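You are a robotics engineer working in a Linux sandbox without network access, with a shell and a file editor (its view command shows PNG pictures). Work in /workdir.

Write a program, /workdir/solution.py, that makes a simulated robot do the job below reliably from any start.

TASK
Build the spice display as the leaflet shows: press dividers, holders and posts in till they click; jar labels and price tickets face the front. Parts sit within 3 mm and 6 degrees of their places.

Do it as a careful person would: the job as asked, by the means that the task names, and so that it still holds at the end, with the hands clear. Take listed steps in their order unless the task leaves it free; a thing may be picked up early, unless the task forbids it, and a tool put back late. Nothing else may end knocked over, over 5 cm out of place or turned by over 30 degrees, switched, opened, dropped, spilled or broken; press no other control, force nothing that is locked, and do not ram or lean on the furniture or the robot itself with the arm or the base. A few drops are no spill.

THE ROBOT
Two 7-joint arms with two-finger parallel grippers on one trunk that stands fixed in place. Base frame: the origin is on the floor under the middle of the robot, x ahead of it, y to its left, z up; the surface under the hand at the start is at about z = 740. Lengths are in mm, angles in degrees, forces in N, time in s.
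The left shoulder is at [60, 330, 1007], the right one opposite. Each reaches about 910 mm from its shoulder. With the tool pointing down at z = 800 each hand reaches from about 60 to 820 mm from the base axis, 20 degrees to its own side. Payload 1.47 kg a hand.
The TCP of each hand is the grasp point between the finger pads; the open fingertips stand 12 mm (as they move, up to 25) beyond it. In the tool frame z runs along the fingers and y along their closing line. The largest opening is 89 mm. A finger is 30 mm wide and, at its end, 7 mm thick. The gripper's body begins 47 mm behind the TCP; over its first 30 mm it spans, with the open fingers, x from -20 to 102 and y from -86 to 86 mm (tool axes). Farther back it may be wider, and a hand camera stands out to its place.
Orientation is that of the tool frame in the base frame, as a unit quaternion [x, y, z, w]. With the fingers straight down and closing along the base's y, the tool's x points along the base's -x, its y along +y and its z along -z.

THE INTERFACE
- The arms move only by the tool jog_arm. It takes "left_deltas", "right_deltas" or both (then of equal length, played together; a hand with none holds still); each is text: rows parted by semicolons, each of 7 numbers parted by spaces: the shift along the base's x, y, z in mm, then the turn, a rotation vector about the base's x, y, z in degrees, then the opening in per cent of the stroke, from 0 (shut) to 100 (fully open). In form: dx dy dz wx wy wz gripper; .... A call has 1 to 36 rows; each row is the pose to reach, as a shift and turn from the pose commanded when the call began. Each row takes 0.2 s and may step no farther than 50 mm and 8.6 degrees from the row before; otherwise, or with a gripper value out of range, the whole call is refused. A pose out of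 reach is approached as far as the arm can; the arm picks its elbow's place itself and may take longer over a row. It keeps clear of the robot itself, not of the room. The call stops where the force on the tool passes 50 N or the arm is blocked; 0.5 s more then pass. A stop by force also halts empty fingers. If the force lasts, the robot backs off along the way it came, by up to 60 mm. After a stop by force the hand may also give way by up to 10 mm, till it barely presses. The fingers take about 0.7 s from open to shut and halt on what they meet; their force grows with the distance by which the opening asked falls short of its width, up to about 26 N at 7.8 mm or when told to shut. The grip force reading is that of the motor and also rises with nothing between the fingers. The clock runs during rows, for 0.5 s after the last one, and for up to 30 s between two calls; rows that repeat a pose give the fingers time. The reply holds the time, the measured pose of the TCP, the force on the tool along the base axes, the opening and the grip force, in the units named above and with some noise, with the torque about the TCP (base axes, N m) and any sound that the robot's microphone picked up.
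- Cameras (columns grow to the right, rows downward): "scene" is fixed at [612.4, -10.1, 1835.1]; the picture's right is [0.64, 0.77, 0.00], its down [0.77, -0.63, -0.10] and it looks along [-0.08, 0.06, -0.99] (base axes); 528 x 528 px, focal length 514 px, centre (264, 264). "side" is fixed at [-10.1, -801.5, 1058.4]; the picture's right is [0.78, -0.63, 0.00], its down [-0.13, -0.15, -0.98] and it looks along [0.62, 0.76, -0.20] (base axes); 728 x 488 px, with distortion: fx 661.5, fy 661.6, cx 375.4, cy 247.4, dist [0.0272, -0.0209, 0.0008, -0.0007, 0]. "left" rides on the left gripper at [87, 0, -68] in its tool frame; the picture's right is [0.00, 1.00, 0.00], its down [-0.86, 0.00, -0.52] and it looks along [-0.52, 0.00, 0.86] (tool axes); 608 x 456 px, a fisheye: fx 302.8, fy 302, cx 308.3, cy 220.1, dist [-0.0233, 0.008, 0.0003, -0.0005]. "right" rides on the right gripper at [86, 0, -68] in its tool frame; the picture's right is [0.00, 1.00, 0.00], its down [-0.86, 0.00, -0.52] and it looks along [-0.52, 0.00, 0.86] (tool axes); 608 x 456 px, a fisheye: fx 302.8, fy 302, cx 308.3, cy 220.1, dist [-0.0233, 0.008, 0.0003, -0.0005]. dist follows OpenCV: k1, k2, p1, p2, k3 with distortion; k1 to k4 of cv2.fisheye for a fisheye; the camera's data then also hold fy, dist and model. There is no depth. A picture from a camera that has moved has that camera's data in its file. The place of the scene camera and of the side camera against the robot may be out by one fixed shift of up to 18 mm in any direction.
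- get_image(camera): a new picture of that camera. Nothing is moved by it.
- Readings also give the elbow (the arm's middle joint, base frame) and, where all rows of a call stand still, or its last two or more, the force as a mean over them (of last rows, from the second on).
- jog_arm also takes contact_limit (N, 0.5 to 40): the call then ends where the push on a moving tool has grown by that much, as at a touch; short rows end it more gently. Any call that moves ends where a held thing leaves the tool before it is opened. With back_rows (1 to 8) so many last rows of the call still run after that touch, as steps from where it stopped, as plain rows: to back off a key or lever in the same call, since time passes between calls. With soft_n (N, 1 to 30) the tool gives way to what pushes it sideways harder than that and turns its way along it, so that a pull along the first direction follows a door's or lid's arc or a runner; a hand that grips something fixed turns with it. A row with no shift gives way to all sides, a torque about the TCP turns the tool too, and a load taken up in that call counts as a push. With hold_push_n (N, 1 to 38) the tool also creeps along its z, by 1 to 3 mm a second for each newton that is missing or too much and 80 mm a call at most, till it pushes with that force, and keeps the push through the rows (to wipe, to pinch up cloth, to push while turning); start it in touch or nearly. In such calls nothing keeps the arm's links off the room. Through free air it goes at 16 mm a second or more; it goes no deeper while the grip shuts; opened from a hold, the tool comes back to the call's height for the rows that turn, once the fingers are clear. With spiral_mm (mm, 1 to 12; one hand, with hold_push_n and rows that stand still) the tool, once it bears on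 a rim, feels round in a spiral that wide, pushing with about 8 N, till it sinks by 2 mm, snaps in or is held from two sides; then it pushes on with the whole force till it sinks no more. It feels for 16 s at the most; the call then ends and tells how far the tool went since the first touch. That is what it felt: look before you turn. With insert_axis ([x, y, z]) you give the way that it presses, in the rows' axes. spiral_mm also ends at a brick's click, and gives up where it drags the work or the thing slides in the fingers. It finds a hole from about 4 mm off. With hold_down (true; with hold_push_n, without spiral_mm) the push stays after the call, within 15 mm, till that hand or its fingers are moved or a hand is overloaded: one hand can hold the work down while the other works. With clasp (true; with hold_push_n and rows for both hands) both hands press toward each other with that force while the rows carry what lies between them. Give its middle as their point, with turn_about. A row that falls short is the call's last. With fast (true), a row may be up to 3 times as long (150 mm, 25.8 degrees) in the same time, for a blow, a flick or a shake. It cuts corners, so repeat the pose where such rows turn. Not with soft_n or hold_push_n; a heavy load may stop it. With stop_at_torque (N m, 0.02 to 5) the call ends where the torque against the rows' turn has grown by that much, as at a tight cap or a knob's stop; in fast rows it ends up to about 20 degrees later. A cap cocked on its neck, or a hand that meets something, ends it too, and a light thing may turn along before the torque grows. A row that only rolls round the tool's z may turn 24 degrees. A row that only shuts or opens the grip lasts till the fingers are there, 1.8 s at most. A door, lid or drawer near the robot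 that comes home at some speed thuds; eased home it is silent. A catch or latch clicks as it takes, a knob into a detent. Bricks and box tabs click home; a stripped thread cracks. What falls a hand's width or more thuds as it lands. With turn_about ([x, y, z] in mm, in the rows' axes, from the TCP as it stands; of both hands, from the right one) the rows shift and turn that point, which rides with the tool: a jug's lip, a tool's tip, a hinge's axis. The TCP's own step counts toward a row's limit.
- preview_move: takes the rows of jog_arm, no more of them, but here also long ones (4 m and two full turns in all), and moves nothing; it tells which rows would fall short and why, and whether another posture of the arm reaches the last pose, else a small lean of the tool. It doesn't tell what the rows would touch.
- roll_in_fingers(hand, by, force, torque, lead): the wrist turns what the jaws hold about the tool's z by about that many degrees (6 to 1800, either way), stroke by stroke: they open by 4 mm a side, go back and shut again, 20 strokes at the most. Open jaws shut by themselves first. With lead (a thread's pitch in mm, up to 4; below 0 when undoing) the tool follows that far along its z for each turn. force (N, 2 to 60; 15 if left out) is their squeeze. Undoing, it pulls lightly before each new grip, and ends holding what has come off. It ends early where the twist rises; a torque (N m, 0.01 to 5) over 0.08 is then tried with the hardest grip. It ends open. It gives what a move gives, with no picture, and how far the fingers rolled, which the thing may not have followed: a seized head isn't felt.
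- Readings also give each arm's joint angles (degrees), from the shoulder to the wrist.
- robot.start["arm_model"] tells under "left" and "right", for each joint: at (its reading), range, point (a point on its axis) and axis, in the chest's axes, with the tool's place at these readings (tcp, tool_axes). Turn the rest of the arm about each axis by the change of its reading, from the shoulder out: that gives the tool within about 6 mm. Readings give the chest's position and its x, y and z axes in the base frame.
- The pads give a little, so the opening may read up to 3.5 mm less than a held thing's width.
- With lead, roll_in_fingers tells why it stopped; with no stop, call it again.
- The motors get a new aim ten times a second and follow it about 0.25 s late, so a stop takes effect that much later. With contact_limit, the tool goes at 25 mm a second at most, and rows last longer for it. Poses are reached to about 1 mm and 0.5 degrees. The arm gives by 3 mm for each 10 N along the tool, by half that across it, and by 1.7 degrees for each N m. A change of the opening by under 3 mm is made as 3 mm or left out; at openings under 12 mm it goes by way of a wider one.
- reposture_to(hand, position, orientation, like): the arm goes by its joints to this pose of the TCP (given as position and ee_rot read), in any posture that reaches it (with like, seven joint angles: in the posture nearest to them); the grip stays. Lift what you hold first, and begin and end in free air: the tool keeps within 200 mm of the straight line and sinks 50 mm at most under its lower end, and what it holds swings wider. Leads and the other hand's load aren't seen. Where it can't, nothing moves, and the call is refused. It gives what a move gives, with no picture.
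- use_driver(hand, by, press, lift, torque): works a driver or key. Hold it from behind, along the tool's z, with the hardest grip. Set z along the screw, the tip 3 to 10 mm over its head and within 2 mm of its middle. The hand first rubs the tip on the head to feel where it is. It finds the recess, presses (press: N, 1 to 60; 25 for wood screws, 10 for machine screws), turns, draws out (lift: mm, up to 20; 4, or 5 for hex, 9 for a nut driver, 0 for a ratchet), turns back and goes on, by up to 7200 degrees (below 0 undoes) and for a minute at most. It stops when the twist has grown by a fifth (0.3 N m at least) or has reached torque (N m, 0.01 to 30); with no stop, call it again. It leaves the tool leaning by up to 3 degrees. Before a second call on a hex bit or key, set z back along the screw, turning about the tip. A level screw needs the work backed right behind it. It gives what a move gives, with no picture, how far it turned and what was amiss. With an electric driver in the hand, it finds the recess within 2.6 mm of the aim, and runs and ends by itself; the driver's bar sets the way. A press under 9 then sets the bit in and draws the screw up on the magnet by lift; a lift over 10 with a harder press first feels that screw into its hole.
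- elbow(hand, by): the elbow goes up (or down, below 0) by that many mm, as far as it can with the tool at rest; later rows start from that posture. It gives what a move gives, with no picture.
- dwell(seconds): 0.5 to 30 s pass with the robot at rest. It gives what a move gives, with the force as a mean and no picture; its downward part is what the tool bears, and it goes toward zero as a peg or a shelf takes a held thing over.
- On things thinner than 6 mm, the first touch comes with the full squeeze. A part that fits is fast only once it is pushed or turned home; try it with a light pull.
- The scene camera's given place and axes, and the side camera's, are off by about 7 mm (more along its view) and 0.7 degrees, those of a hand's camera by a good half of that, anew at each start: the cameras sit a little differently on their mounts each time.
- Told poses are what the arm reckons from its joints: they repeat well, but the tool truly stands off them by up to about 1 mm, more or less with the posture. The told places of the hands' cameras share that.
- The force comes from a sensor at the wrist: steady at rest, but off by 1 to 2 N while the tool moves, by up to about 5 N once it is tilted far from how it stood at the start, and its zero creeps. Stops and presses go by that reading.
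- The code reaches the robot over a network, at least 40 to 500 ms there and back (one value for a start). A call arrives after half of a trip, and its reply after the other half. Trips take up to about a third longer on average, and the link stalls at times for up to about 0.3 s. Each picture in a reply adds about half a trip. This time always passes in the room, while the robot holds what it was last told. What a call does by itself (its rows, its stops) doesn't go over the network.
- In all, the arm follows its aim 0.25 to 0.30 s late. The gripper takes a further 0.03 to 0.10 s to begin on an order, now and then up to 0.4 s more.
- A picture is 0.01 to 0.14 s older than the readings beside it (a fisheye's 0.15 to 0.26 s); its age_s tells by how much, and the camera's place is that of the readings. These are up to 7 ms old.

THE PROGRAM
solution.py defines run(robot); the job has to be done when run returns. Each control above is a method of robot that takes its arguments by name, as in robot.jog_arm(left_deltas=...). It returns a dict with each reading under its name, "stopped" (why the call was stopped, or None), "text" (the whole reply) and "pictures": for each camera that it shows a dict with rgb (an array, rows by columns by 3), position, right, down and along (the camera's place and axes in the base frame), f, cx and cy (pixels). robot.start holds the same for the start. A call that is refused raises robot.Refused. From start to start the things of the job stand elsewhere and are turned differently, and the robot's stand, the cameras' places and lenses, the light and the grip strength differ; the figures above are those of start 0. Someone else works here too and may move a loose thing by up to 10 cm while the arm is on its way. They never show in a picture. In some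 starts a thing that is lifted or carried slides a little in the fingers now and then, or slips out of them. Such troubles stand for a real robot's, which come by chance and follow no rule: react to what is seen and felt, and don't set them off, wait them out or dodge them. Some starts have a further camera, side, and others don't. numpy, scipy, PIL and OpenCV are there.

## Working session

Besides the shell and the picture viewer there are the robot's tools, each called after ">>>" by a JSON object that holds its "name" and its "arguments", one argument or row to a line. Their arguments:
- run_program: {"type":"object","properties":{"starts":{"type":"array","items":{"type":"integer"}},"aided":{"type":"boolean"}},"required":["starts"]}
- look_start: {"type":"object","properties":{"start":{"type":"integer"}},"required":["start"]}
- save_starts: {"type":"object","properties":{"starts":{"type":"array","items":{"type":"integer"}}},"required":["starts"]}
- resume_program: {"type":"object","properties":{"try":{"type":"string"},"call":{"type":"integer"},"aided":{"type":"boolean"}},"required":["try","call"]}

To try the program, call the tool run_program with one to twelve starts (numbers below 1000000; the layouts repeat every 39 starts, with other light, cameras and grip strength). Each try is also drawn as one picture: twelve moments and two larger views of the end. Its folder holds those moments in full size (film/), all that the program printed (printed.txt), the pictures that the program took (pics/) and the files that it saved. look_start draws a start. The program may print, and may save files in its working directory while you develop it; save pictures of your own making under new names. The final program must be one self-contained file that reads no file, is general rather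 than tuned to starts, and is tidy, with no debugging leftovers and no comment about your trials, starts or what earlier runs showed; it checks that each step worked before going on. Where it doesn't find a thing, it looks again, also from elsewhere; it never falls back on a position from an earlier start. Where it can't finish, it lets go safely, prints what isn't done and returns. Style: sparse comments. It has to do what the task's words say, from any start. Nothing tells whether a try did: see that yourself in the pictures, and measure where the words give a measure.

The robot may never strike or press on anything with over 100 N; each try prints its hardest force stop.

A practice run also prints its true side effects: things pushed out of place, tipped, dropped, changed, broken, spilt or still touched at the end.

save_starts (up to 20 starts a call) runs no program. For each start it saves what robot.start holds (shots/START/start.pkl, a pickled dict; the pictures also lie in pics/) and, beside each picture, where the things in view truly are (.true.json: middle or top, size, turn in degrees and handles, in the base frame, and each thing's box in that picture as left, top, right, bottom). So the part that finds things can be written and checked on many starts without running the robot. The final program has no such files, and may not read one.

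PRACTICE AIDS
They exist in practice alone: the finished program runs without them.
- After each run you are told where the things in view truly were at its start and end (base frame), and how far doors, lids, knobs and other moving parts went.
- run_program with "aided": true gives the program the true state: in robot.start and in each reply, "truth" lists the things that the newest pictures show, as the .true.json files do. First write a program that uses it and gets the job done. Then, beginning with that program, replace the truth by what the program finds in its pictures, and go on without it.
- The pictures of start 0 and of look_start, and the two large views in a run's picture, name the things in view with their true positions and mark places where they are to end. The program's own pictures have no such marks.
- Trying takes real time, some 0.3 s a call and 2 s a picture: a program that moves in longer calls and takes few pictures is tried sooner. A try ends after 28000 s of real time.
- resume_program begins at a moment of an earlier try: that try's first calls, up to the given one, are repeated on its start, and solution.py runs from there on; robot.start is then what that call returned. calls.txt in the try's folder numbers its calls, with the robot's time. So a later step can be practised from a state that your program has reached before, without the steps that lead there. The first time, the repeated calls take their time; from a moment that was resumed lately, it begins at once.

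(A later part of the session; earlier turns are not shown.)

```bash
cd /workdir; cat src/b_vision3.py; cat dev/x_cfg.py dev/x_drop.py dev/hooks.py dev/res.py dev/ev.sh
```

```text
# ---------------------------------------------------------------- print

def paper(view, points, normals, others):
    """How much like white paper a face looks at those points, and how much each reading counts."""
    uv = view.project(points)
    facing = np.clip((unit(view.eye - points) * normals).sum(1) - .15, 0, 1)
    seen = view.inside(uv) & (facing > 0)
    seen[seen] = unhidden(view.eye, points[seen], others + view.blockers, 1.5)
    L = sample(logs(view), uv)
    tint = np.hypot(L[:, 0] - L[:, 1], L[:, 1] - L[:, 2] - .03)
    return soft(-tint, -.19, .07), facing * seen * 200 / norm(view.eye - points)


# How much paler than the coloured band above it a label's field is, in a mix of channels that is 1 at half way.
PALER = {'red': (-2.9, 1.75, 1.15), 'yellow': (-1.3, -1.3, 2.6), 'green': (6, -8.6, 2.6)}
CLEAR = 3.2


def label_turn(jar, T, views, others):
    """The turn about the jar's axis that brings its front onto the label's middle, and how clearly that is seen."""
    degrees = np.arange(0, 360, 2.)
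    normals = heading(degrees + 180)
    points = moved(T, normals[:, None] * 23.2 + np.outer((48, 50, 52, 22, 27, 32, 36, 40), Z))
    votes = 0
    for view in views:
        uv = view.project(points)
        seen = view.inside(uv) & unhidden(view.eye, points.reshape(-1, 3), others + view.blockers, 1.5).reshape(-1, 8)
        pale = np.ma.array(sample(logs(view), uv) @ PALER[jar.colour], mask=~seen)
        label = soft(np.ma.median(pale[:, 3:], 1) - np.ma.median(pale[:, :3], 1), 1, .4) - .5
        towards = view.eye - points[:, 4]
        votes += label.filled(0) * np.clip((unit(towards) * (normals @ T[:3, :3].T)).sum(1) - .2, 0, .5) * 400 / np.maximum(norm(towards), 150)
    score = np.clip(LABEL - abs(wrap(degrees - degrees[:, None])), -1, 1) @ votes
    best = degrees[score.argmax()]
    return wrap(best), score.max() - score[abs(wrap(degrees - best)) > 12].max()


def label_end(T, views, others):
    """The small turn about a jar's axis that brings the end of its label's white field onto the one seen; 0 if none is."""
    degrees = np.arange(-13, 13.1, .5)
    drops, whole = np.zeros(len(degrees)), 0
    for view, side in itertools.product(views, (1, -1)):
        normals = heading(180 + side * LABEL + degrees)
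        points = moved(T, normals[:, None] * 23.2 + np.outer(np.arange(21, 43), Z))
        uv, towards = view.project(points), view.eye - points.mean((0, 1))
        rows = (view.inside(uv) & unhidden(view.eye, points.reshape(-1, 3), others + view.blockers, 1).reshape(len(uv), -1)).all(0)
        facing = unit(towards) @ T[:3, :3] @ unit(normals.mean(0))
        if facing > .5 and rows.any():
            blue, weight = np.exp(sample(logs(view), uv[:, rows])[..., 2]).mean(1), rows.sum() * facing * 200 / norm(towards)
            drops, whole = drops - weight * side * np.gradient(blue) / blue.max(), whole + weight
    drops = ndimage.gaussian_filter1d(drops, 2)
    if whole < 1.5 or drops.max() < .02 * whole:
        return 0.0
    peak = np.maximum(drops - .6 * drops.max(), 0) * (abs(degrees - degrees[drops.argmax()]) < 5)
    return degrees @ peak / peak.sum()


def facing_label(jar, T, views, others):
    """The pose T turned to match the jar's label, and how clearly that is seen."""
    degrees, margin = label_turn(jar, T, views, others)
    T = T @ flat(0, 0, 0, degrees)
    return T @ flat(0, 0, 0, label_end(T, views, others)), margin


def upright_print(thing, T, views, others):
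    """Of the poses that give a ticket or the sign the same outline as T, the one that matches its print, and how clearly."""
    low, high = (5, 19), (25, 33)
    if thing.kind == 'sign':
        low, high = (34, 43), (12, 21)
    grid = np.array([(y, z) for y in np.linspace(-.6, .6, 17) * thing.shape.hi[1] for z in np.linspace(0, 1, 5)])
    middle, depth = pose(thing.shape.centre), 6 if thing.kind == 'sign' else 1
    options = []
    for R in [np.eye(3), turn(X, 180)] + [turn(Y, 180), turn(Z, 180)] * (thing.kind == 'ticket'):
        U, score = T @ middle @ pose(R=R) @ inv(middle), 0
        for view, side, band in itertools.product(views, (-1, 1), (low, high)):
            points = np.c_[np.full(len(grid), side * depth), grid[:, 0], np.interp(grid[:, 1], (0, 1), band)]
            white, weight = paper(view, moved(U, points), side * U[:3, 0], others)
            score += ((white - .3) * weight).sum() * (band is low and (side < 0 or thing.kind == 'sign'))
        options.append((score, U))
    options.sort(key=lambda option: -option[0])
    return options[0][1], options[0][0] - options[1][0]


def lane_colours(leaflet, views, others):
    """The colours of the three lanes from the left, as the leaflet's plan shows them; None if it is unclear."""
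    face = leaflet.pose @ pose(R=turn(Y, 30))
    points = moved(face, [(-1, y + d, z) for y in (-81, -104.5, -128) for d in (-3, 0, 3) for z in (28, 34, 40, 46, 52)])
    votes = np.zeros((3, 3))
    for view in views:
        uv = view.project(points)
        seen = view.inside(uv) & unhidden(view.eye, points, others + view.blockers, 2)
        L = sample(logs(view), uv)
        a, b = L[:, 0] - L[:, 1], L[:, 1] - L[:, 2]
        votes += (seen * np.array([a > .3, (b > .5) & (abs(a - .1) < .2), a < -.15])).reshape(3, 3, -1).sum(2)
    order = votes.argmax(0)
    note('lanes', votes.ravel())  #dev
    return [COLOURS[i] for i in order] if len(set(order)) == 3 and votes.max(0).min() > 8 else None


# ---------------------------------------------------------------- search

# The axes of a part that can point up when it is at rest, each with the turns that look different.
RESTS = {'divider': [(Z, 180), (Y, 360)], 'post': [(Z, 1), (X, 360)], 'ticket': [(Z, 180), (X, 360)],
         'holder': [(Z, 180), (X, 360), (-Z, 180), (Y, 360)], 'jar': [(Z, 1), (X, 360), (-Z, 1)], 'sign': [(Z, 180), (X, 180)]}
ROUND = ('jar', 'post')


def floor_under(point, things, table):
    for thing in things:
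        if thing.kind in FLOORS and (abs(moved(inv(thing.pose), point)[:2]) < thing.shape.hi[:2]).all():
            return thing.pose[2, 3]
    return table


def level_map(views, maps, centre, reach, step):
    """The mean of the views' maps on the level of centre, and the points it was taken at."""
    ticks = np.arange(-reach, reach + 1, step)
    grid = centre + np.stack(np.meshgrid(ticks, ticks, [0], indexing='ij'), -1)[:, :, 0]
    return sum(sample(E, view.project(grid)) for view, E in zip(views, maps)) / len(views), grid


def guesses(blotch, others, table, centre, reach):
    """Poses at rest, within reach of centre, wherever a patch of the thing's colour could be it."""
    shape, kind, poses = blotch.thing.shape, blotch.thing.kind, []
    painted = shape.skin[shape.skin[:, 2] > PAINTED_FROM.get(kind, -99), :3].mean(0)
    ring = abs(norm(np.stack(np.indices((91, 91)), -1) - 45) * 3 - min(shape.radius, 60) - 15) < 10
    for up, period in RESTS[kind]:
        R = turn(X, 180) if up[2] < 0 else turn(np.cross(up, Z), 90)
        height = (R @ painted)[2] - (shape.corners @ up).min()
        E, grid = level_map(blotch.views, [m[0] for m in blotch.maps], np.r_[centre[:2], table + 8 + height], reach + 90, 3)
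        E = (cv2.GaussianBlur(E, (0, 0), np.sort(shape.hi - shape.lo)[1] / 13)
             - 2 * cv2.filter2D(np.maximum(E, 0), -1, ring / ring.sum()))
        tops = np.argwhere((E == ndimage.maximum_filter(E, 7)) & (norm((grid - centre)[..., :2]) < reach))
        for i, j in sorted(tops, key=lambda top: -E[tuple(top)])[:8]:
            point = np.r_[grid[i, j, :2], floor_under(grid[i, j], others, table) + height]
            poses += [flat(*point, yaw) @ pose(-R @ painted, R) for yaw in range(0, period, 15)]
    return np.reshape(poses, (-1, 4, 4))


def at_rest(thing, T, others, table):
    """The nearest pose in which the thing lies or stands flat on what is under it."""
    up = max((axis * s for axis, _ in RESTS[thing.kind] for s in (1, -1)), key=lambda axis: T[2, :3] @ axis)
    if thing.kind in ROUND and abs(T[2, 2]) < .7:
        up = unit(T[2, :3] * (1, 1, 0))
    R = Rotation.align_vectors([Z], [T[:3, :3] @ up])[0].as_matrix() @ T[:3, :3]
    centre = moved(T, thing.shape.centre)
    U = pose(centre - R @ thing.shape.centre, R)
    U[2, 3] = floor_under(centre, others, table) - (thing.shape.corners @ up).min()
    return U


class Sighting:
    """A thing fitted to the views from a first guess, with how far the pictures bear it out."""

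    def __init__(self, blotch, others, start, spread):
        if blotch.thing.kind in ROUND and start[2, 2] > .9:
            spread = (*spread[:5], 0)
        self.pose, self.met, self.length = fit(blotch.thing, blotch.views, others, spread, start=start)
        self.share, self.spill = blotch.share(self.pose), blotch.spill(self.pose)
        self.worth = self.met + .5 * self.share - .6 * self.spill - 15 / (self.length + 15)
        if self.pose[2, 2] < .99:
            points = moved(self.pose, blotch.thing.shape.points)
            self.worth -= max(-min(t.distance(points, 0) for t in others) - 3, 0) / 10
        note('sight', blotch.thing, self.pose, self.met, self.length, self.share, self.spill, self.worth)  #dev


def let_down(shape, poses, others, table):
    """The poses lowered or raised till they touch what is under them."""
    cell = lambda points: (points[..., :2] - poses[0, :2, 3]) / 2 + 150
    tops = np.full((300, 300), table, np.float32)
    solids = [moved(t.pose, prism.corners) for t in others if t.kind != 'leaflet' for prism in t.shape.prisms]
    for corners in sorted(solids, key=lambda corners: corners[:, 2].max()):
        cv2.fillConvexPoly(tops, cv2.convexHull(np.int32(cell(corners))), corners[:, 2].max())
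    points = RNG.permutation(shape.points)[:200] @ poses[:, :3, :3].transpose(0, 2, 1) + poses[:, None, :3, 3]
    poses[:, 2, 3] -= (points[..., 2] - sample(tops, cell(points))).min(1)
    return poses


def tumbled(shape, seed, others, table, count=3000):
    """Random poses round the seed, half of them turned much as it is, on or a little sunk into what is under them."""
    scatter = lambda lo, hi: RNG.standard_normal((count, 3)) * RNG.uniform(lo, hi, (count, 1))
    twists = np.c_[scatter(1, 12 + shape.radius / 4), scatter(0, 25)]
    twists[::2, 3:] = Rotation.random(count // 2, RNG).as_rotvec(degrees=True)
    poses = let_down(shape, nudged(seed, moved(seed, shape.centre), np.eye(3), twists), others, table)
    poses[:, 2, 3] -= RNG.uniform(-18, 18, count).clip(0)
    return poses


def best_of(blotch, others, poses, count, per_place, tilt=1):
    """Sightings from the likeliest few of the poses that differ from each other."""
    shape, chosen, is_round = blotch.thing.shape, [], blotch.thing.kind in ROUND
    score, whole = blotch(poses)
    for T in poses[np.argsort(-score / np.sqrt(whole + 1))[:600]]:
        near = [U for U in chosen if norm(moved(U, shape.centre) - moved(T, shape.centre)) < shape.radius]
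        alike = any(T[:3, 2] @ U[:3, 2] > .8 and (is_round or abs(T[:3, 0] @ U[:3, 0]) > .8) for U in near)
        if len(chosen) < count and len(near) < per_place and not alike:
            chosen.append(T)
    chosen = [blotch.improve(T, (5 + shape.radius / 10,) * 2 + (2 + tilt / 4, tilt, tilt, 8)) for T in chosen]
    spread = (2.5, 2.5, 1.3 + tilt / 8, 1.2 + tilt / 3, 1.2 + tilt / 3, 4)
    return [Sighting(blotch, others, T, spread) for T in chosen if blotch.share(T) > 0]


def search(thing, views, others, table, centre, reach):
    """The best sighting of the thing within reach of centre, or None."""
    blotch, shape, found = Blotch(thing, views, others), thing.shape, []
    best = lambda: max(found, key=lambda sighting: sighting.worth)
    for count, per_place in ((5, 2), (6, 6)):
        if len(poses := guesses(blotch, others, table, centre, reach)):
            found += best_of(blotch, others, poses, count, per_place)
        if found:
            centre, reach = moved(best().pose, shape.centre), shape.radius * .6
    if len(views) > 2 and (thing.hints or found and best().worth < 1):
        fallen = [let_down(shape, np.array([T]), others, table)[0] for T in thing.hints[-1:]]
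        found += [Sighting(blotch, others, T, (3,) * 6) for T in thing.hints + fallen]
        for seed in fallen + [best().pose]:
            found += best_of(blotch, others, tumbled(shape, seed, others, table), 5, 4, tilt=9)
        for i in range(16):
            T = sorted(found, key=lambda sighting: -sighting.worth)[i % 2].pose
            T = nudged(T, moved(T, shape.centre), np.eye(3), RNG.standard_normal((1, 6)) * (2, 2, 2, 6, 6, 6))[0]
            found.append(Sighting(blotch, others, T, (3, 3, 3, 7, 7, 7)))
    if not found:
        return None
    wide = 3 + shape.radius / 15
    for _ in range(2):
        found.append(Sighting(blotch, others, best().pose, (wide, wide, 3, 4, 4, 4)))
    if thing.kind in PRESSED:
        flip = pose(shape.hi[2] * Z, turn(Y, 180))
        found += [Sighting(blotch, others, best().pose @ flip @ pose(h * Z), (2, 2, 2, 2, 2, 2)) for h in (0, shape.lo[2])]
    resting = Sighting(blotch, others, at_rest(thing, best().pose, others, table), (2, 2, .3, .3, .3, 3))
    return resting if resting.worth > best().worth - .07 else best()


def find_mats(views, base, table):
    """Rough places of the blue mats, taken to face roughly the way that the base does."""
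    E, grid = level_map(views, [evidence(view, 'blue', [base]) for view in views], np.r_[base.pose[:2, 3], table + TABLE_TO_MAT], 700, 5)
    best = []
    for yaw in yaw_of(base.pose) + np.arange(-60, 61, 3):
        x, y = (np.stack(np.indices((101, 101)) * 5. - 250, -1) @ turn(Z, yaw)[:2, :2]).transpose(2, 0, 1)
        outside = np.maximum(abs(x) - 145, abs(y) - 120)
        S = cv2.filter2D(E, -1, ((outside < 0) * 1. - (abs(outside - 15) < 15)).astype(np.float32), borderType=cv2.BORDER_CONSTANT)
        best += [(S[i, j], flat(*grid[i, j], yaw)) for i, j in np.argwhere((S == ndimage.maximum_filter(S, 41)) & (S > 500))]
    mats = []
    for _, T in sorted(best, key=lambda option: -option[0]):
        if all(norm((T - U)[:3, 3]) > 220 for U in mats):
            mats.append(T)
    return mats[:2]


def find_leaflet(views, others, base, table):
    """The leaflet behind the base: a pale face that rises from bare table."""
    leaflet = Thing('leaflet')
    poses = np.array([base.pose @ flat(x, y, table - base.pose[2, 3], yaw) for x in range(100, 400, 12)
                      for y in range(-300, 301, 20) for yaw in range(-32, 33, 4)])
    face = [(.58 * z, y, z) for z in (8, 20, 45, 80) for y in np.linspace(-195, 195, 9)]
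    beside = [(x, y, 0) for x in (-10, -25) for y in np.linspace(-195, 195, 9)] + [(x, y, 0) for x in (0, 20, 40) for y in (-235, 235)]
    points = np.array(face + beside) @ poses[:, :3, :3].transpose(0, 2, 1) + poses[:, None, :3, 3]
    signs = np.r_[np.ones(len(face)), np.full(len(beside), -1.5)]
    score = sum(sample(evidence(view, 'pale', others), view.project(points)) @ signs for view in views)
    fits = [fit(leaflet, views, others, (8, 14, 0, 0, 0, 2), start=T) for T in poses[np.argsort(-score)[:4]]]
    leaflet.pose, met, _ = max(fits, key=lambda result: result[1])
    return leaflet, met

SEED, STEP_LIMIT, RUN_LIMIT = 1, 260, 1300
DROPS = lambda kind, R: {'ticket': 1, 'holder': int(R.random() < .5)}.get(kind, 0)
KEEP = lambda s: s.kind in ('divider', 'holder', 'ticket')


# ---- forced drops, for practice only
import re as _re
_START = int(_re.search(r'start(\d+)', os.getcwd()).group(1)) if 'start' in os.getcwd() else 0
_R = np.random.default_rng(_START + SEED)
DEV.update(drops=0, carry=False)
_follow, _travel, _steps, _install2 = Arm.follow, Arm.travel, Job.steps, Job.install


def _dropping(self, poses):
    if self.held and DEV['drops'] > 0 and DEV['carry'] and self.held is DEV['step'].part and (DEV['carry'] == 'align' or _R.random() < .25):
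        DEV['drops'] -= 1
        n = len(poses) if _R.random() < .2 else int(_R.integers(0, len(poses) + 1))
        _follow(self, poses[:n])
        part, self.held = self.held, None
        log('DROP', part, n, len(poses), ps(part.pose))
        self.set_gap(self.width + 14, 3)
        self.held = part
        DEV['until'] = DEV['t'] + STEP_LIMIT
        raise Slipped(self)
    return _follow(self, poses)


def _travelling(self, goal):
    import sys
    name = sys._getframe(1).f_code.co_name
    DEV['carry'] = self.held and name in ('align', 'hand_over') and name
    try:
        return _travel(self, goal)
    finally:
        DEV['carry'] = False


def _install3(self, step):
    DEV['step'] = step
    DEV['drops'] = DROPS(step.kind, _R)
    return _install2(self, step)


Arm.follow, Arm.travel, Job.install = _dropping, _travelling, _install3
Job.steps = lambda self: [s for s in _steps(self) if KEEP(s)]


# ---------------------------------------------------------------- development hooks
import os, pickle, time, copy
DEV = dict(n=0, calls=0, truth=None, t=0, on=os.path.basename(os.getcwd()) != 'workdir', rig=None, wall=time.time())
np.set_printoptions(suppress=True, linewidth=200)


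def log(*a):
    if DEV['on']:
        with open('log.txt', 'a') as f:
            print(*a, file=f)
    elif DEV.get('echo'):
        print(*a)


def ps(T):
    if T is None: return 'None'
    return '(%.1f %.1f %.1f y%.1f t%.1f)' % (*T[:3, 3], yaw_of(T), angle(T[:3, 2], Z))


def pt(T):
    return '(%.1f %.1f %.1f y%.0f t%.0f)' % (*T[:3, 3], np.degrees(np.arctan2(-T[0, 1], T[1, 1])), angle(T[:3, 2], -Z))


def freeze(things):
    return [(t.kind, t.colour, None if t.pose is None else t.pose.copy(), t.placed) for t in things]


class Skip(Exception):
    pass


STEP_LIMIT, RUN_LIMIT = 200, 1600


def note(what, *a):
    if what == 'STEP':
        DEV['until'] = DEV['t'] + STEP_LIMIT
        if DEV['t'] > RUN_LIMIT and DEV['on']: raise Trouble('dev time limit')
    if what == 'call':
        rig, control, arguments, reply = a
        DEV['calls'] += 1; DEV['t'] = reply['t']; DEV['rig'] = rig
        side = arguments.get('hand') or ('left' if 'left_deltas' in arguments else 'right' if 'right_deltas' in arguments else None)
        extra = [l for l in reply['text'].split('\n') if l and not l.startswith(('left_', 'right_', 'chest', 't:', 'left joints', 'right joints', 'stopped'))]
        opts = {k: v for k, v in arguments.items() if 'deltas' not in k and k not in ('hand', 'position', 'orientation', 'like')}
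        for arm in rig.arms:
            if arm.side == side or side is None and arm.held:
                log('  #%d t%.0f %s %s %s F%s g%.1f q%s' % (DEV['calls'], reply['t'], control[:3], arm.side[0], pt(arm.pose), arm.force.round(1), arm.gap,
                    np.degrees(arm.q).round().astype(int).tolist()), ' '.join(map(str, opts.values())), (reply['stopped'] or '').split('; the comm')[0].replace('the force on the tool changed by as much as was asked', 'touch').replace('stopped in ', ''), ' '.join(extra))
        if DEV['on'] and DEV['t'] > DEV.get('until', 1e9):
            DEV['until'] = 1e9; raise Skip('dev step limit')
    elif what == 'look':
        arm, view = a
        view.id = DEV['n']; DEV['n'] += 1; DEV['calls'] += 1
        if not DEV['on']: return
        rig = arm.rig if isinstance(arm, Arm) else arm
        name = arm.side if isinstance(arm, Arm) else 'scene'
        d = {k: v for k, v in view.__dict__.items() if k not in ('blockers', 'rgb')}
        d.update(jpg=cv2.imencode('.png', view.rgb)[1], name=name, things=freeze(rig.things), truth=DEV['truth'], table=rig.table,
                 arms=[(x.pose, x.q, x.gap, x.held and rig.things.index(x.held)) for x in rig.arms])
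        pickle.dump(d, open('v%03d.pkl' % view.id, 'wb'))
        log('  #%d view %d %s eye %s' % (DEV['calls'], view.id, name, view.eye.round()))
    else:
        log(what, *[ps(x) if isinstance(x, np.ndarray) and x.shape == (4, 4) else np.round(x, 2) if isinstance(x, (np.ndarray, float)) else str(x) for x in a])


def _picture(self, camera):
    reply = self.robot.get_image(camera=camera)
    DEV['truth'] = reply.get('truth')
    return reply['pictures'][camera]


Rig.picture = _picture

_install = Job.install


def _dev_install(self, step):
    try:
        _install(self, step)
    except (Skip, Trouble) as trouble:
        if 'dev time' in str(trouble) or not DEV['on']: raise
        DEV['until'] = 1e9
        print('Not done:', step.name, trouble); log('SKIP', step.name, trouble)
        self.recover(trouble)


Job.install = _dev_install
# summary of runs: python3 res.py 013
from h1 import *
import glob,sys,os
for d in sorted(glob.glob(f'../runs/{sys.argv[1]}_*'),key=lambda d:int(d.split('start')[1])):
    run=os.path.basename(d); L=open(d+'/log.txt').read().split('\n')
    end=[l for l in L if l.startswith('END')]; step=None; ev=[]
    for l in L:
        if l.startswith('STEP'): step=' '.join(l.split()[1:-4]); last=l
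        elif l.startswith(('TROUBLE','SKIP')): ev.append(f'[{step}] {l[:70]}')
        elif l.startswith(('aside','drag','audit')): ev.append(f'[{step}] '+l.split('(')[0][:40])
        elif l.startswith('seat') and 'False' in l: ev.append(f'[{step}] miss')
        elif l.startswith('align') and 'False' in l: ev.append(f'[{step}] unseen')
    print(run,end[0] if end else 'running '+(last if step else ''))
    if ev: print('   ',*[e if ev.count(e)==1 else f'{e} x{ev.count(e)}' for i,e in enumerate(ev) if e not in ev[:i]],sep=' | ')
    if not end: continue
    v=load(run,[int(sorted(glob.glob(d+'/v*.pkl'))[-1][-7:-4])])[0]
    if not v.truth: continue
    base=next(t for t in things_of(v) if t.kind=='base'); TB=true_base(v.truth,base.pose); out=[]
    for t in true_things([v.truth]):
        P={'jar':[(x,y,42) for x in JAR_ROWS for y in LANES],'ticket':[(HOLDER_X,y,22) for y in LANES],'sign':[(68,0,142.5)],
           'holder':[(HOLDER_X,y,6) for y in LANES],'divider':[(x,y,16) for x,y,_ in DIVIDER_PLACES]}.get(t.kind)
        if not P: continue
        q=moved(inv(TB),t.mid); e=min((q-p for p in P),key=norm); y=wrap(yaw_of(inv(TB)@t.pose))
        if t.kind in('divider','holder','sign'): y=wrap(2*y)/2
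        if t.kind=='jar' or norm(e)>1.8 or abs(y)>2.5 or t.tilt>2: out.append('%s%s %.1f/%.0f%s'%((t.colour or '')[:1],t.kind[:1].upper(),norm(e),y,'/t%.0f'%t.tilt if t.tilt>1 else ''))
    print('    n%d'%len(v.truth),*out)
#!/bin/bash
# ev.sh NNN: events of steps with drops
for d in ../runs/$1_*; do echo "== $(basename $d)"; awk '/^STEP/{if(show)printf "%s\n",buf; buf=$0; sub(/ [0-9.]+ [0-9]+ [0-9.]+ [0-9.]+$/,"",buf); buf="["substr(buf,6)"]"; show=0; next}
/^DROP/{show=1; buf=buf" DROP"$(NF-6)"/"$(NF-5)$(NF-4)" "$(NF-3)" "$(NF-2)")"} /^found/{buf=buf" found"$(NF-5)" "$(NF-4)" "$(NF-3)" "$(NF-1)$NF}
/^TROUBLE/{show=1; x=$0; sub(/TROUBLE (the |there is )?/,"",x); if(x!~/slipped/||buf!~/DROP[^;]*$/)buf=buf" !"substr(x,1,46); buf=buf";"} /^SKIP/{buf=buf" SKIP"} /^(aside|drag)/{buf=buf" "$1} /^plan/{if(show)buf=buf" P"} /^seat/{buf=buf (($0~/True/)?" OK":" miss")} END{if(show)print buf}' $d/log.txt; done
```

```bash
cd /workdir; cat src/a_shapes.py; sed -n 1,400p src/b_vision2.py
```

```text
"""Builds the spice display: dividers, posts, holders, tickets, back jars, front jars, sign.

Lengths are in mm. A pose is a 4x4 matrix. A part's frame has its origin in the middle of the face
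it stands on, z up, and -x to the front of the finished display.
"""
import contextlib
import functools
import itertools

import cv2
import numpy as np
from scipy import ndimage
from scipy.optimize import least_squares
from scipy.spatial import cKDTree
from scipy.spatial.transform import Rotation

X, Y, Z = np.eye(3)
RNG = np.random.default_rng(0)


class Trouble(Exception):
    """A step did not work; the part has to be looked for and tried again."""


# ---------------------------------------------------------------- geometry

def unit(v):
    v = np.asarray(v, float)
    return v / (np.linalg.norm(v, axis=-1, keepdims=True) + 1e-12)


def norm(v):
    return np.linalg.norm(v, axis=-1)


def turn(axis, degrees):
    return Rotation.from_rotvec(np.radians(degrees) * np.asarray(axis, float)).as_matrix()


def rotvec(R):
    return Rotation.from_matrix(R[:3, :3]).as_rotvec(degrees=True)


def pose(p=(0, 0, 0), R=None):
    T = np.eye(4)
    T[:3, 3] = p
    if R is not None:
        T[:3, :3] = R
    return T


def flat(x, y, z, yaw=0.0):
    return pose((x, y, z), turn(Z, yaw))


def inv(T):
    return pose(-T[:3, :3].T @ T[:3, 3], T[:3, :3].T)


def moved(T, points):
    return np.asarray(points, float) @ T[:3, :3].T + T[:3, 3]


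def shifted(T, d):
    return pose(T[:3, 3] + d, T[:3, :3])


def yaw_of(T):
    return np.degrees(np.arctan2(T[1, 0] - T[0, 1], T[0, 0] + T[1, 1]))


def angle(a, b):
    return np.degrees(np.arccos(np.clip(unit(a) @ unit(b), -1, 1)))


def wrap(degrees):
    return (degrees + 180) % 360 - 180


def heading(degrees):
    a = np.radians(degrees)
    return np.stack([np.cos(a), np.sin(a), np.zeros_like(a)], -1)


def tool_axes(yaw, pitch=0.0):
    """Fingers down, camera looking toward the heading yaw; pitch swings the fingers that way."""
    return turn(Z, yaw) @ turn(Y, 180 - pitch)


# ---------------------------------------------------------------- shapes

class Prism:
    """A convex outline drawn out along one axis, with samples of its edges and faces."""

    def __init__(self, outline, lo, hi, axis=2, seen=True):
        a = np.asarray(outline, float)
        order = np.roll([0, 1, 2], axis + 1)
        lift = lambda q, h: np.c_[q, np.broadcast_to(h, len(q))][:, order]
        side = np.roll(a, -1, 0) - a
        out = lift(unit(side[:, ::-1] * [1, -1]), 0)
        up = np.eye(3)[axis]
        self.seen = seen
        self.corners = np.r_[lift(a, lo), lift(a, hi)]
        self.normals = np.r_[out, [up, -up]]
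        self.offsets = (self.corners @ self.normals.T).max(0)
        self.lines = []
        n = len(a)
        for i in range(n):
            j = (i + 1) % n
            self.lines.append((self.corners[i], self.corners[j], out[i], -up))
            self.lines.append((self.corners[n + i], self.corners[n + j], out[i], up))
            self.lines.append((self.corners[i], self.corners[n + i], out[i], out[i - 1]))
        self.plan = a, lo, hi, lift, out, up
        self.frame = np.concatenate([np.linspace(p, q, int(norm(q - p) // 30) + 2) for p, q, _, _ in self.lines])

    def skin(self, step):
        """Points on the faces with their normals and areas."""
        a, lo, hi, lift, out, up = self.plan
        ticks = lambda p, q: p + (q - p) * (np.arange(m := max(1, round((q - p) / step))) + .5) / m
        run = np.r_[0, np.cumsum(norm(np.roll(a, -1, 0) - a))]
        s, h = [g.ravel() for g in np.meshgrid(ticks(0, max(run[-1], 6 * step)), ticks(lo, hi))]
        s = s * run[-1] / max(run[-1], 6 * step)
        ring = np.stack([np.interp(s, run, np.r_[a[:, k], a[0, k]]) for k in (0, 1)], 1)
        parts = [(lift(ring, h), out[np.searchsorted(run, s) - 1], run[-1] * (hi - lo))]
        grid = np.stack(np.meshgrid(*map(ticks, a.min(0), a.max(0))), -1).reshape(-1, 2)
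        grid = grid[(lift(grid, lo) @ out.T <= self.offsets[:-2]).all(1)]
        area = cv2.contourArea(a.astype(np.float32))
        parts += [(lift(grid, h), np.tile(n, (len(grid), 1)), area) for h, n in ((hi, up), (lo, -up))]
        return np.concatenate([np.c_[p, n, np.full(len(p), w / len(p))] for p, n, w in parts])


def box(x, y, z, seen=True):
    x, y, z = [(-v, v) if np.isscalar(v) else sorted(v) for v in (x, y, z)]
    return Prism([(x[0], y[0]), (x[1], y[0]), (x[1], y[1]), (x[0], y[1])], *z, seen=seen)


def rod(radius, lo, hi, x=0, y=0, seen=True):
    n = 32 if radius > 12 else 16
    return Prism(heading(np.arange(n) * 360 / n)[:, :2] * radius * 1.004 + (x, y), lo, hi, seen=seen)


class Shape:
    """A union of prisms, some of which may be clear, with lines marked on it."""

    def __init__(self, prisms, step=4.0, marks=(), clear=()):
        self.opaque, prisms = len(prisms), [*prisms, *clear]
        self.normals = np.concatenate([p.normals for p in prisms])
        self.offsets = np.concatenate([p.offsets for p in prisms])
        self.first = np.cumsum([0] + [len(p.offsets) for p in prisms[:-1]])
        self.corners = np.concatenate([p.corners for p in prisms])
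        self.prisms = prisms
        self.lo, self.hi = self.corners.min(0), self.corners.max(0)
        self.centre, self.radius = (self.lo + self.hi) / 2, norm(self.hi - self.lo) / 2
        edges, rims = [], []
        for lines, seen in [(p.lines, p.seen) for p in prisms] + [(marks, True)]:
            for a, b, n1, n2 in lines:
                length = norm(b - a)
                m = max(1, round(length / step))
                points = a + (b - a) * ((np.arange(m) + .5) / m)[:, None]
                rims.append(points)
                if seen:
                    edges.append(np.c_[points, np.tile(np.r_[(b - a) / length, n1, n2, length / m], (m, 1))])
        edges = np.concatenate(edges)
        self.edges = edges[self.distance(edges[:, :3]) > -.2]
        skin = np.concatenate([p.skin(step) for p in prisms])
        self.skin = skin[self.distance(skin[:, :3] + .3 * skin[:, 3:6]) > 0]
        points = np.concatenate([self.corners] + rims + [self.skin[:, :3]])
        self.points = points[np.unique(np.round(points / (.8 * step)), axis=0, return_index=True)[1]]

    def distance(self, points):
        """Negative inside; outside, never more than the true distance."""
        return np.maximum.reduceat(points @ self.normals.T - self.offsets, self.first, axis=1).min(1)

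    def hides(self, eye, points, grow=0.0, short=1.0):
        """Whether the line from the eye to a little short of each point passes through the shape."""
        d = points - eye
        slope = d @ self.normals.T
        slope[abs(slope) < 1e-9] = 1e-9
        t = (self.offsets + grow - self.normals @ eye) / slope
        enter = np.maximum.reduceat(np.where(slope < 0, t, 0), self.first, axis=1)
        leave = np.minimum.reduceat(np.where(slope > 0, t, (1 - short / norm(d))[:, None]), self.first, axis=1)
        return (np.maximum(enter, 0) < leave)[:, :self.opaque].any(1)


def drawn(corners, normal):
    """A closed line on a face."""
    corners = np.array(corners, float)
    return [(a, b, normal, normal) for a, b in zip(corners, np.roll(corners, 1, 0))]


def divider_outline():
    arc = heading(np.linspace(0, 90, 5))[:, :2] * 10
    return np.r_[[(0, -50)], arc[::-1] * (1, -1) + (29.5, -40), arc + (29.5, 40), [(0, 50)]]


# The kit, and its places as the leaflet's plan shows them.
TABLE_TO_MAT, TABLE_TO_BASE = 12, 18
PAINTED_FROM = {'jar': 67, 'ticket': 22}
FLOORS, PRESSED = ('base', 'parts mat', 'jar mat'), ('divider', 'post', 'holder')
PAINTS = {'base': 'white', 'parts mat': 'blue', 'jar mat': 'blue', 'leaflet': 'pale', 'divider': 'dark', 'post': 'any',
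          'holder': 'pale', 'sign': 'green'}
COLOURS, LANES, LABEL = ('red', 'yellow', 'green'), (58, 0, -58), 75.3
DIVIDER_PLACES = [(-8, y, 0) for y in (87, 29, -29, -87)]
POST_PLACES = [(68, y, 0) for y in (80, -80)]
HOLDER_X, JAR_ROWS, SIGN_PLACE, TICKET_Z = -70, (21, -31), (68, 0, 115), 3.8
HOLES = np.array([(HOLDER_X, y + d, 3.7) for y in LANES for d in (-16, 16)]
                 + [(x + d, y, 3.7) for x, y, _ in DIVIDER_PLACES for d in (-34, 34)]
                 + [(x, y, 4.7) for x, y, _ in POST_PLACES])
MAT_DIVIDERS = [(-80, y, 0) for y in (78, 26, -26, -78)]
MAT_POSTS = [(118.5, y, 10) for y in (60, -60)]
MAT_HOLDERS = [(15, y, 0) for y in (82, 0, -82)]
MAT_TICKETS = [(-100, y, 0) for y in (80, 0, -80)]

SHAPES = {
    'base': Shape([box(85, 110, (-9.7, 0)), box(85, 110, (-18, -9.7), seen=False), box((47.5, 52.8), 99.7, (0, 21.5))], 6,
                  [line for x, y, r in HOLES for line in drawn(heading(np.arange(12) * 30) * r * 1.05 + (x, y, 0), Z)]),
    'parts mat': Shape([box(145, 120, (-12, 0))] + [rod(10.5, 0, 34, x, y) for x, y, _ in MAT_POSTS], 8),
    'jar mat': Shape([box(145, 120, (-12, 0))] + [box((x - 1, x + 1), 110, (0, 10)) for x in (-103, -97)], 8),
    'leaflet': Shape([Prism([(0, 0), (257, 148.5), (0, 185)], -210, 210, axis=1)], 12),
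    'divider': Shape([Prism(divider_outline(), -2.35, 2.35, axis=1), box(50, 4.6, (0, .5))]
                     + [rod(3, -7.6, 0, x, 0) for x in (-34, 34)]),
    'post': Shape([rod(6.5, 0, 115.2), rod(3.9, 115.2, 132.4), rod(4, -9.6, 0)]),
    'holder': Shape([box(5.7, 23.2, (0, 3.6)), box(5.7, (23.2, 25.8), (0, 19.8)), box(5.7, (-25.8, -23.2), (0, 19.8))]
                    + [rod(2.85, -7.4, 0, 0, y) for y in (-16, 16)], 3,
                    clear=[box((s * 1.5, s * 4.9), 23.2, (3.6, 19.5)) for s in (-1, 1)]),
    'ticket': Shape([box(1, 21.9, (0, 35.6))], 3, drawn([(-1, 19.4, 2.6), (-1, 19.4, 21.5), (-1, -19.4, 21.5), (-1, -19.4, 2.6)], -X)),
    'jar': Shape([rod(21, 0, 1.4, seen=False), rod(22.7, 1.4, 67.1), rod(22.5, 67.1, 83.7)], 5),
    'sign': Shape([box(5.8, 74, (.7, 54.6)), rod(8.75, 0, 54.7, 0, 80), rod(8.75, 0, 54.7, 0, -80)], 5),
}


class Thing:
    """A part or fixture, and where it is believed to be (None while that is unknown)."""

    def __init__(self, kind, where=None, colour=None, shape=None):
        self.kind, self.pose, self.colour = kind, where, colour
        self.shape = shape or SHAPES[kind]
        self.paint, self.placed = colour or PAINTS.get(kind), False
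        self.last, self.hints, self.views = None, [], []

    def __str__(self):
        return f'{self.colour} {self.kind}' if self.colour else self.kind

    @property
    def centre(self):
        return moved(self.pose, self.shape.centre)

    def distance(self, points, within=40.0):
        """The least distance of the points from the thing, if it is under within."""
        q = moved(inv(self.pose), points)
        q = q[((q > self.shape.lo - within) & (q < self.shape.hi + within)).all(1)]
        return min(self.shape.distance(q).min(), within) if len(q) else within


def fingertip(gap):
    """How far the fingertips stand beyond the TCP at this opening."""
    return np.interp(gap, [0, 13, 30, 49, 70, 89], [25, 25, 24, 22, 18, 12])


@functools.cache
def gripper(gap, camera=True):
    """The hand in the tool frame, at a whole number of mm of opening."""
    tip, h = fingertip(gap), gap / 2
    knee = np.interp(gap, [0, 49, 89], [-34, -44, -60])
    prisms = [box(28, 52, (-90, -46)), box(37, 52, (-160, -90)), box((-60, -33), 22, (-122, -82))]
    if camera:
        prisms += [box((76, 113), 14, (-101, -65)), Prism([(-127, 37), (-115, 37), (-88, 85), (-98, 88)], -5, 5, axis=1)]
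    for s in (-1, 1):
        finger = [(h, tip), (h + 7, tip), (h + 13, tip - 9), (h + 13, tip - 42), (h, tip - 42)]
        link = [(h + 2, tip - 42), (h + 2, -46), (h + 44, knee - 22), (h + 52, knee - 8), (h + 48, knee), (h + 14, tip - 42)]
        for outline, half in ((finger, 16), (link, 15)):
            prisms.append(Prism(cv2.convexHull(np.float32(outline) * np.float32((s, 1)))[:, 0], -half, half, axis=0))
    return Shape(prisms, 5)


# ---------------------------------------------------------------- colour

def soft(x, edge, width):
    return .5 + .5 * np.tanh((x - edge) / width)


@functools.lru_cache(8)
def logs(view):
    blurred = cv2.GaussianBlur(view.rgb.astype(np.float32), (0, 0), .7)
    return np.log((blurred + 6) / (view.white + 6)).astype(np.float32)


@functools.lru_cache(40)
def likeness(view, paint):
    """For each pixel, from 0 to 1, how like that paint it is; the base plate counts as white."""
    if paint == 'ground':
        return np.maximum(likeness(view, 'blue'), likeness(view, 'wood'))
    if paint == 'any':
        return 1 - likeness(view, 'ground')
    if paint == 'busy':
        grey = cv2.GaussianBlur(view.rgb.mean(2), (0, 0), .8)
        odd = abs(np.log((grey + 6) / (cv2.medianBlur(grey.astype(np.uint8), 25) + 6.5)))
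        return soft(cv2.GaussianBlur(odd, (0, 0), 2), .06, .025).astype(np.float32)
    L = cv2.GaussianBlur(logs(view), (0, 0), .6)
    a, b, light = L[..., 0] - L[..., 1], L[..., 1] - L[..., 2], L.mean(2)
    grey = lambda width: soft(-abs(a + b + .03), -width, .06) * soft(-abs(a - b), -.22, .06)
    return {
        'red': lambda: soft(a, .48, .1),
        'yellow': lambda: soft(b, .62, .12) * soft(-abs(a - .2), -.25, .08),
        'green': lambda: soft(b - a, .42, .1) * soft(-a, .2, .08),
        'blue': lambda: soft(-a - b, .31, .06) * soft(-b, .07, .05) * soft(light, -1.75, .15),
        'wood': lambda: soft(a + b, .28, .07) * soft(-abs(b - a - .1), -.22, .06) * soft(-b, -.52, .08) * soft(light, -1.5, .2),
        'white': lambda: grey(.2) * soft(light, -.6, .15),
        'pale': lambda: grey(.22) * soft(light, -1.15, .15),
        'dark': lambda: np.maximum(grey(.34) * soft(-light, 1.1, .15), soft(-light, 1.7, .15) * soft(-abs(a - b), -.3, .1)),
    }[paint]().astype(np.float32)


@functools.lru_cache(40)
def usable(view):
    """The pixels that lie inside the lens's field and are not taken up by the robot."""
    return view.inside(np.stack(np.indices(view.rgb.shape[:2])[::-1], -1), 1) & ~covered(view, view.blockers)


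def covered(view, things, grow=2):
    """The pixels that the things take up."""
    mask = np.zeros(view.rgb.shape[:2], np.uint8)
    for thing in things:
        for prism in thing.shape.prisms:
            points = moved(thing.pose, prism.frame)
            ahead = unit(points - view.eye) @ view.pose[:3, 2]
            if ahead.max() > .3:
                uv = view.project(points[ahead > -.1])
                cv2.fillConvexPoly(mask, cv2.convexHull(np.round(uv).astype(np.int32)), 1)
    return cv2.dilate(mask, np.ones((2 * grow + 1,) * 2, np.uint8)) > 0


def lined(view, things):
    """The pixels on and beside the edges of the things."""
    mask = np.zeros(view.rgb.shape[:2], np.uint8)
    for thing in things:
        edges = thing.shape.edges
        edges = edges[~thing.shape.hides(moved(inv(thing.pose), view.eye), edges[:, :3], -.15)]
        ends = edges[:, None, :3] + edges[:, None, 3:6] * edges[:, None, 12:] * [[-.5], [.5]]
        cv2.polylines(mask, np.round(view.project(moved(thing.pose, ends))).astype(np.int32), False, 1, 7)
    return mask > 0


def evidence(view, paint, others):
    """For each pixel: up to 1 for the paint, down to -1 for other paints and bare table, mat or base, 0 on other known things.

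    On the white base, a pale thing shows only by its marks and shading.
    """
    bases = [t for t in others if t.kind == 'base']
    plate = covered(view, bases, 1)
    against = [likeness(view, 'wood')]
    if paint != 'blue':
        against += [likeness(view, 'blue'), plate * likeness(view, 'white')]
    if paint in COLOURS:
        against += [likeness(view, colour) for colour in COLOURS if colour != paint]
    E = likeness(view, paint) - np.max(against, 0)
    if paint in ('pale', 'any'):
        E[plate] = ((2 * likeness(view, 'busy') - 1) * ~lined(view, bases))[plate]
    E[covered(view, [t for t in others if t.kind not in FLOORS])] = 0
    return E * usable(view)


def nudged(T, centre, frame, twists):
    """Poses T after each shift and turn (about centre), given in the axes of frame."""
    R = Rotation.from_rotvec(twists[:, 3:] @ frame.T, degrees=True).as_matrix()
    poses = np.tile(np.eye(4), (len(twists), 1, 1))
    poses[:, :3, :3] = R @ T[:3, :3]
    poses[:, :3, 3] = centre + twists[:, :3] @ frame.T + R @ (T[:3, 3] - centre)
    return poses


def maximise(score, size, rounds=7, count=200):
    """Cross-entropy search round 0, with a first spread of 1."""
    mean, root = np.zeros(size), np.eye(size)
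    for _ in range(rounds):
        trials = mean + RNG.standard_normal((count, size)) @ root
        trials[0] = mean
        values = score(trials)
        best = trials[np.argsort(-values)[:count // 10]]
        root = np.linalg.cholesky(.75 * np.cov(best.T).reshape(size, size) + .25 * root.T @ root + 1e-9 * np.eye(size)).T
        mean = best[:5].mean(0)
    return mean


class Blotch:
    """Judges poses of a thing by the colours that its faces would cover."""

    def __init__(self, thing, views, others):
        self.thing, self.views = thing, views
        self.alike = [t for t in others if t.kind == 'base' and thing.paint in ('pale', 'any')]
        skin = thing.shape.skin
        keep = np.random.default_rng(1).permutation(len(skin))[:260]
        self.skin, self.area = skin[keep], skin[keep, 6] * len(skin) / len(keep)
        self.main = self.skin[:, 2] > PAINTED_FROM.get(thing.kind, -99)
        self.maps = [[evidence(view, paint, others) for paint in (thing.paint, 'any')[:2 - self.main.all()]] for view in views]

    def __call__(self, poses):
        """For each pose, the area that speaks for it less that against, and the whole area in sight."""
        R = poses[:, :3, :3].transpose(0, 2, 1)
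        points, normals = self.skin[:, :3] @ R + poses[:, None, :3, 3], self.skin[:, 3:6] @ R
        score = whole = 0
        for view, maps in zip(self.views, self.maps):
            facing = np.maximum((unit(view.eye - points) * normals).sum(2), 0) * self.area * np.where(self.main, 1, .15)
            uv = view.project(points)
            E = np.where(self.main, sample(maps[0], uv), sample(maps[-1], uv))
            score, whole = score + (facing * E).sum(1), whole + (facing * abs(E)).sum(1)
        return score / len(self.views), whole / len(self.views)

    def share(self, T):
        """From -1 to 1: how far the colours agree with that pose; near 0 also where little of it is seen."""
        score, whole = self(T[None])
        return score[0] / (whole[0] + .02 * self.area.sum())

    def spill(self, T):
        """How much of the thing's paint lies close round it, as with a patch of something larger."""
        there = [Thing(self.thing.kind, T)]
        rings = [maps[0][covered(view, there, 7) & ~covered(view, there, 3) & ~covered(view, self.alike)]
                 for view, maps in zip(self.views, self.maps)]
        ring = np.concatenate(rings)
        return np.maximum(ring, 0).sum() / (abs(ring).sum() + 1)

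    def improve(self, T, spread):
        centre, spread = moved(T, self.thing.shape.centre), np.array(spread, float)
        poses = lambda x: nudged(T, centre, np.eye(3), x * spread)
        pull = .001 * self.area.sum()
        return poses(maximise(lambda x: self(poses(x))[0] - pull * (x * x).sum(1), 6, count=120)[None])[0]


# ---------------------------------------------------------------- edges

TRUST = 40


class Outline:
    """The edges of a thing that a view should show, and the image edges found across each of them."""

    def __init__(self, thing, T, view, others, moves, reach):
        edges = thing.shape.edges
        eye = moved(inv(T), view.eye)
        towards = eye - edges[:, :3]
        first, second = (edges[:, 6:9] * towards).sum(1) > 0, (edges[:, 9:12] * towards).sum(1) > 0
        bend = (edges[:, 6:9] * edges[:, 9:12]).sum(1)
        keep = (first != second) | (first & second & ((bend < .8) | (bend > .9999)))
        keep[keep] = ~thing.shape.hides(eye, edges[keep, :3], -.15)
        points = moved(T, edges[:, :3])
        keep[keep] = view.inside(view.project(points[keep]), 5)
        keep[keep] = unhidden(view.eye, points[keep], others, .3) & unhidden(view.eye, points[keep], view.blockers, 1.5)
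        edges, points, rim = edges[keep], points[keep], (first != second)[keep]
        self.keep = keep  #dev
        uv = view.project(points)
        along = view.project(points + edges[:, 3:6] @ T[:3, :3].T) - uv
        self.weight = np.minimum(norm(along) * edges[:, 12], 8) / 4 * np.where(rim, 1, .6)
        along = unit(along)
        across = along[:, ::-1] * (1, -1)
        outward = view.project(points + (edges[:, 6:9] + edges[:, 9:12]) @ T[:3, :3].T) - uv
        across *= np.where((across * outward).sum(1) < 0, -1, 1)[:, None]
        self.uv, self.across = uv, across  #dev
        self.slopes = np.stack([((view.project(moved(U, edges[:, :3])) - uv) * across).sum(1) for U in moves], 1) * 20
        steps = np.arange(-reach - 2, reach + 2.1, .5)
        line = uv[:, None] + across[:, None] * steps[:, None]
        profile = sum(sample(logs(view), line + along[:, None] * t) for t in (-2, -.7, .7, 2)) / 4
        change, contrast = (norm(values[:, 2:] - values[:, :-2]) for values in (np.exp(profile), profile[:, 1:-1]))
        before, here, after = change[:, :-2], change[:, 1:-1], change[:, 2:]
        strength = ((here > before) & (here >= after)) * (contrast ** 2 / (contrast ** 2 + .003 + .25 * contrast)) ** .7
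        if thing.paint not in ('any', 'pale') or thing.kind == 'holder':
            inner = sample(likeness(view, thing.paint), line[:, 2:-2] - 1.5 * across[:, None])
            painted = rim & (edges[:, 2] > PAINTED_FROM.get(thing.kind, -99) - 1)
            strength *= np.where(painted[:, None], .45 + .75 * inner, 1)
        place = steps[2:-2] + .25 * (before - after) / np.minimum(before - 2 * here + after, -1e-9)
        best = np.argsort(-strength, 1)[:, :6]
        self.found, self.strength = np.take_along_axis(place, best, 1), np.take_along_axis(strength, best, 1)


def fit(thing, views, others, spread, frame=np.eye(3), start=None, riders=()):
    """Lays the edges of the thing, and of riders fixed to it, on those in the views.

    spread tells how far off it may be, in mm and degrees along and about the frame's axes.
    Returns the pose, the share of the edges that was met, and the length of edge in sight (px).
    """
    start = thing.pose if start is None else start
    centre = moved(start, thing.shape.centre)
    basis = np.diag(np.array(spread, float))[np.array(spread) > 0]
    at = lambda x: nudged(start, centre, frame, np.atleast_2d(x) @ basis)
    x, size = np.zeros(len(basis)), len(basis)
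    pixels = max(view.f[0] / norm(centre - view.eye) for view in views)
    wide = 2.2 * pixels * np.hypot(max(spread[:3]), np.radians(max(spread[3:])) * thing.shape.radius * .7)
    for scale, blur in ((1, 1.3), (.3, .9), (0, .7)):
        reach = int(np.clip(wide * scale + 3, 4, 30))
        outlines = [Outline(one, at(x)[0] @ link, view, [t for t in others if t is not one], at(x + np.eye(size) / 20) @ link, reach)
                    for one, link in [(thing, np.eye(4))] + [(r, inv(thing.pose) @ r.pose) for r in riders] for view in views]
        weight, slopes, found, strength = (np.concatenate([getattr(o, name) for o in outlines])
                                           for name in ('weight', 'slopes', 'found', 'strength'))
        if (length := 4 * weight.sum()) < 16:
            return start, 0.0, 0.0
        # Neighbouring samples err together, so that long edges count for no more than this.
        weight *= min(1, TRUST / weight.sum())
        step = np.zeros(size)
        if scale:
            grid = np.arange(-reach - 3, reach + 3.1, .5)
            table = (strength[..., None] * np.exp(-.5 * ((grid - found[..., None]) / blur) ** 2)).max(1)
            rows = np.arange(len(table))

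            def score(trials):
                index = np.clip(np.round((trials * scale @ slopes.T - grid[0]) * 2), 0, len(grid) - 1).astype(int)
                return table[rows, index] @ weight - .5 * ((x + trials * scale) ** 2).sum(1)

            step = scale * maximise(score, size, count=500)
        for _ in range(6):
            miss = found - (slopes @ step)[:, None]
            pull = strength * np.exp(-.5 * (miss / blur) ** 2)
            pick = np.arange(len(miss)), pull.argmax(1)
            w = weight * pull[pick] / blur ** 2
            step += np.linalg.solve(slopes.T @ (w[:, None] * slopes) + np.eye(size), slopes.T @ (w * miss[pick]) - x - step)
        x = x + step
    met = weight @ (np.minimum(strength / .25, 1) * np.exp(-.5 * (miss / .9) ** 2)).max(1) / weight.sum()
    note('fit', thing, start, at(x)[0], met, length, [view.id for view in views])  #dev
    return at(x)[0], met, length
```

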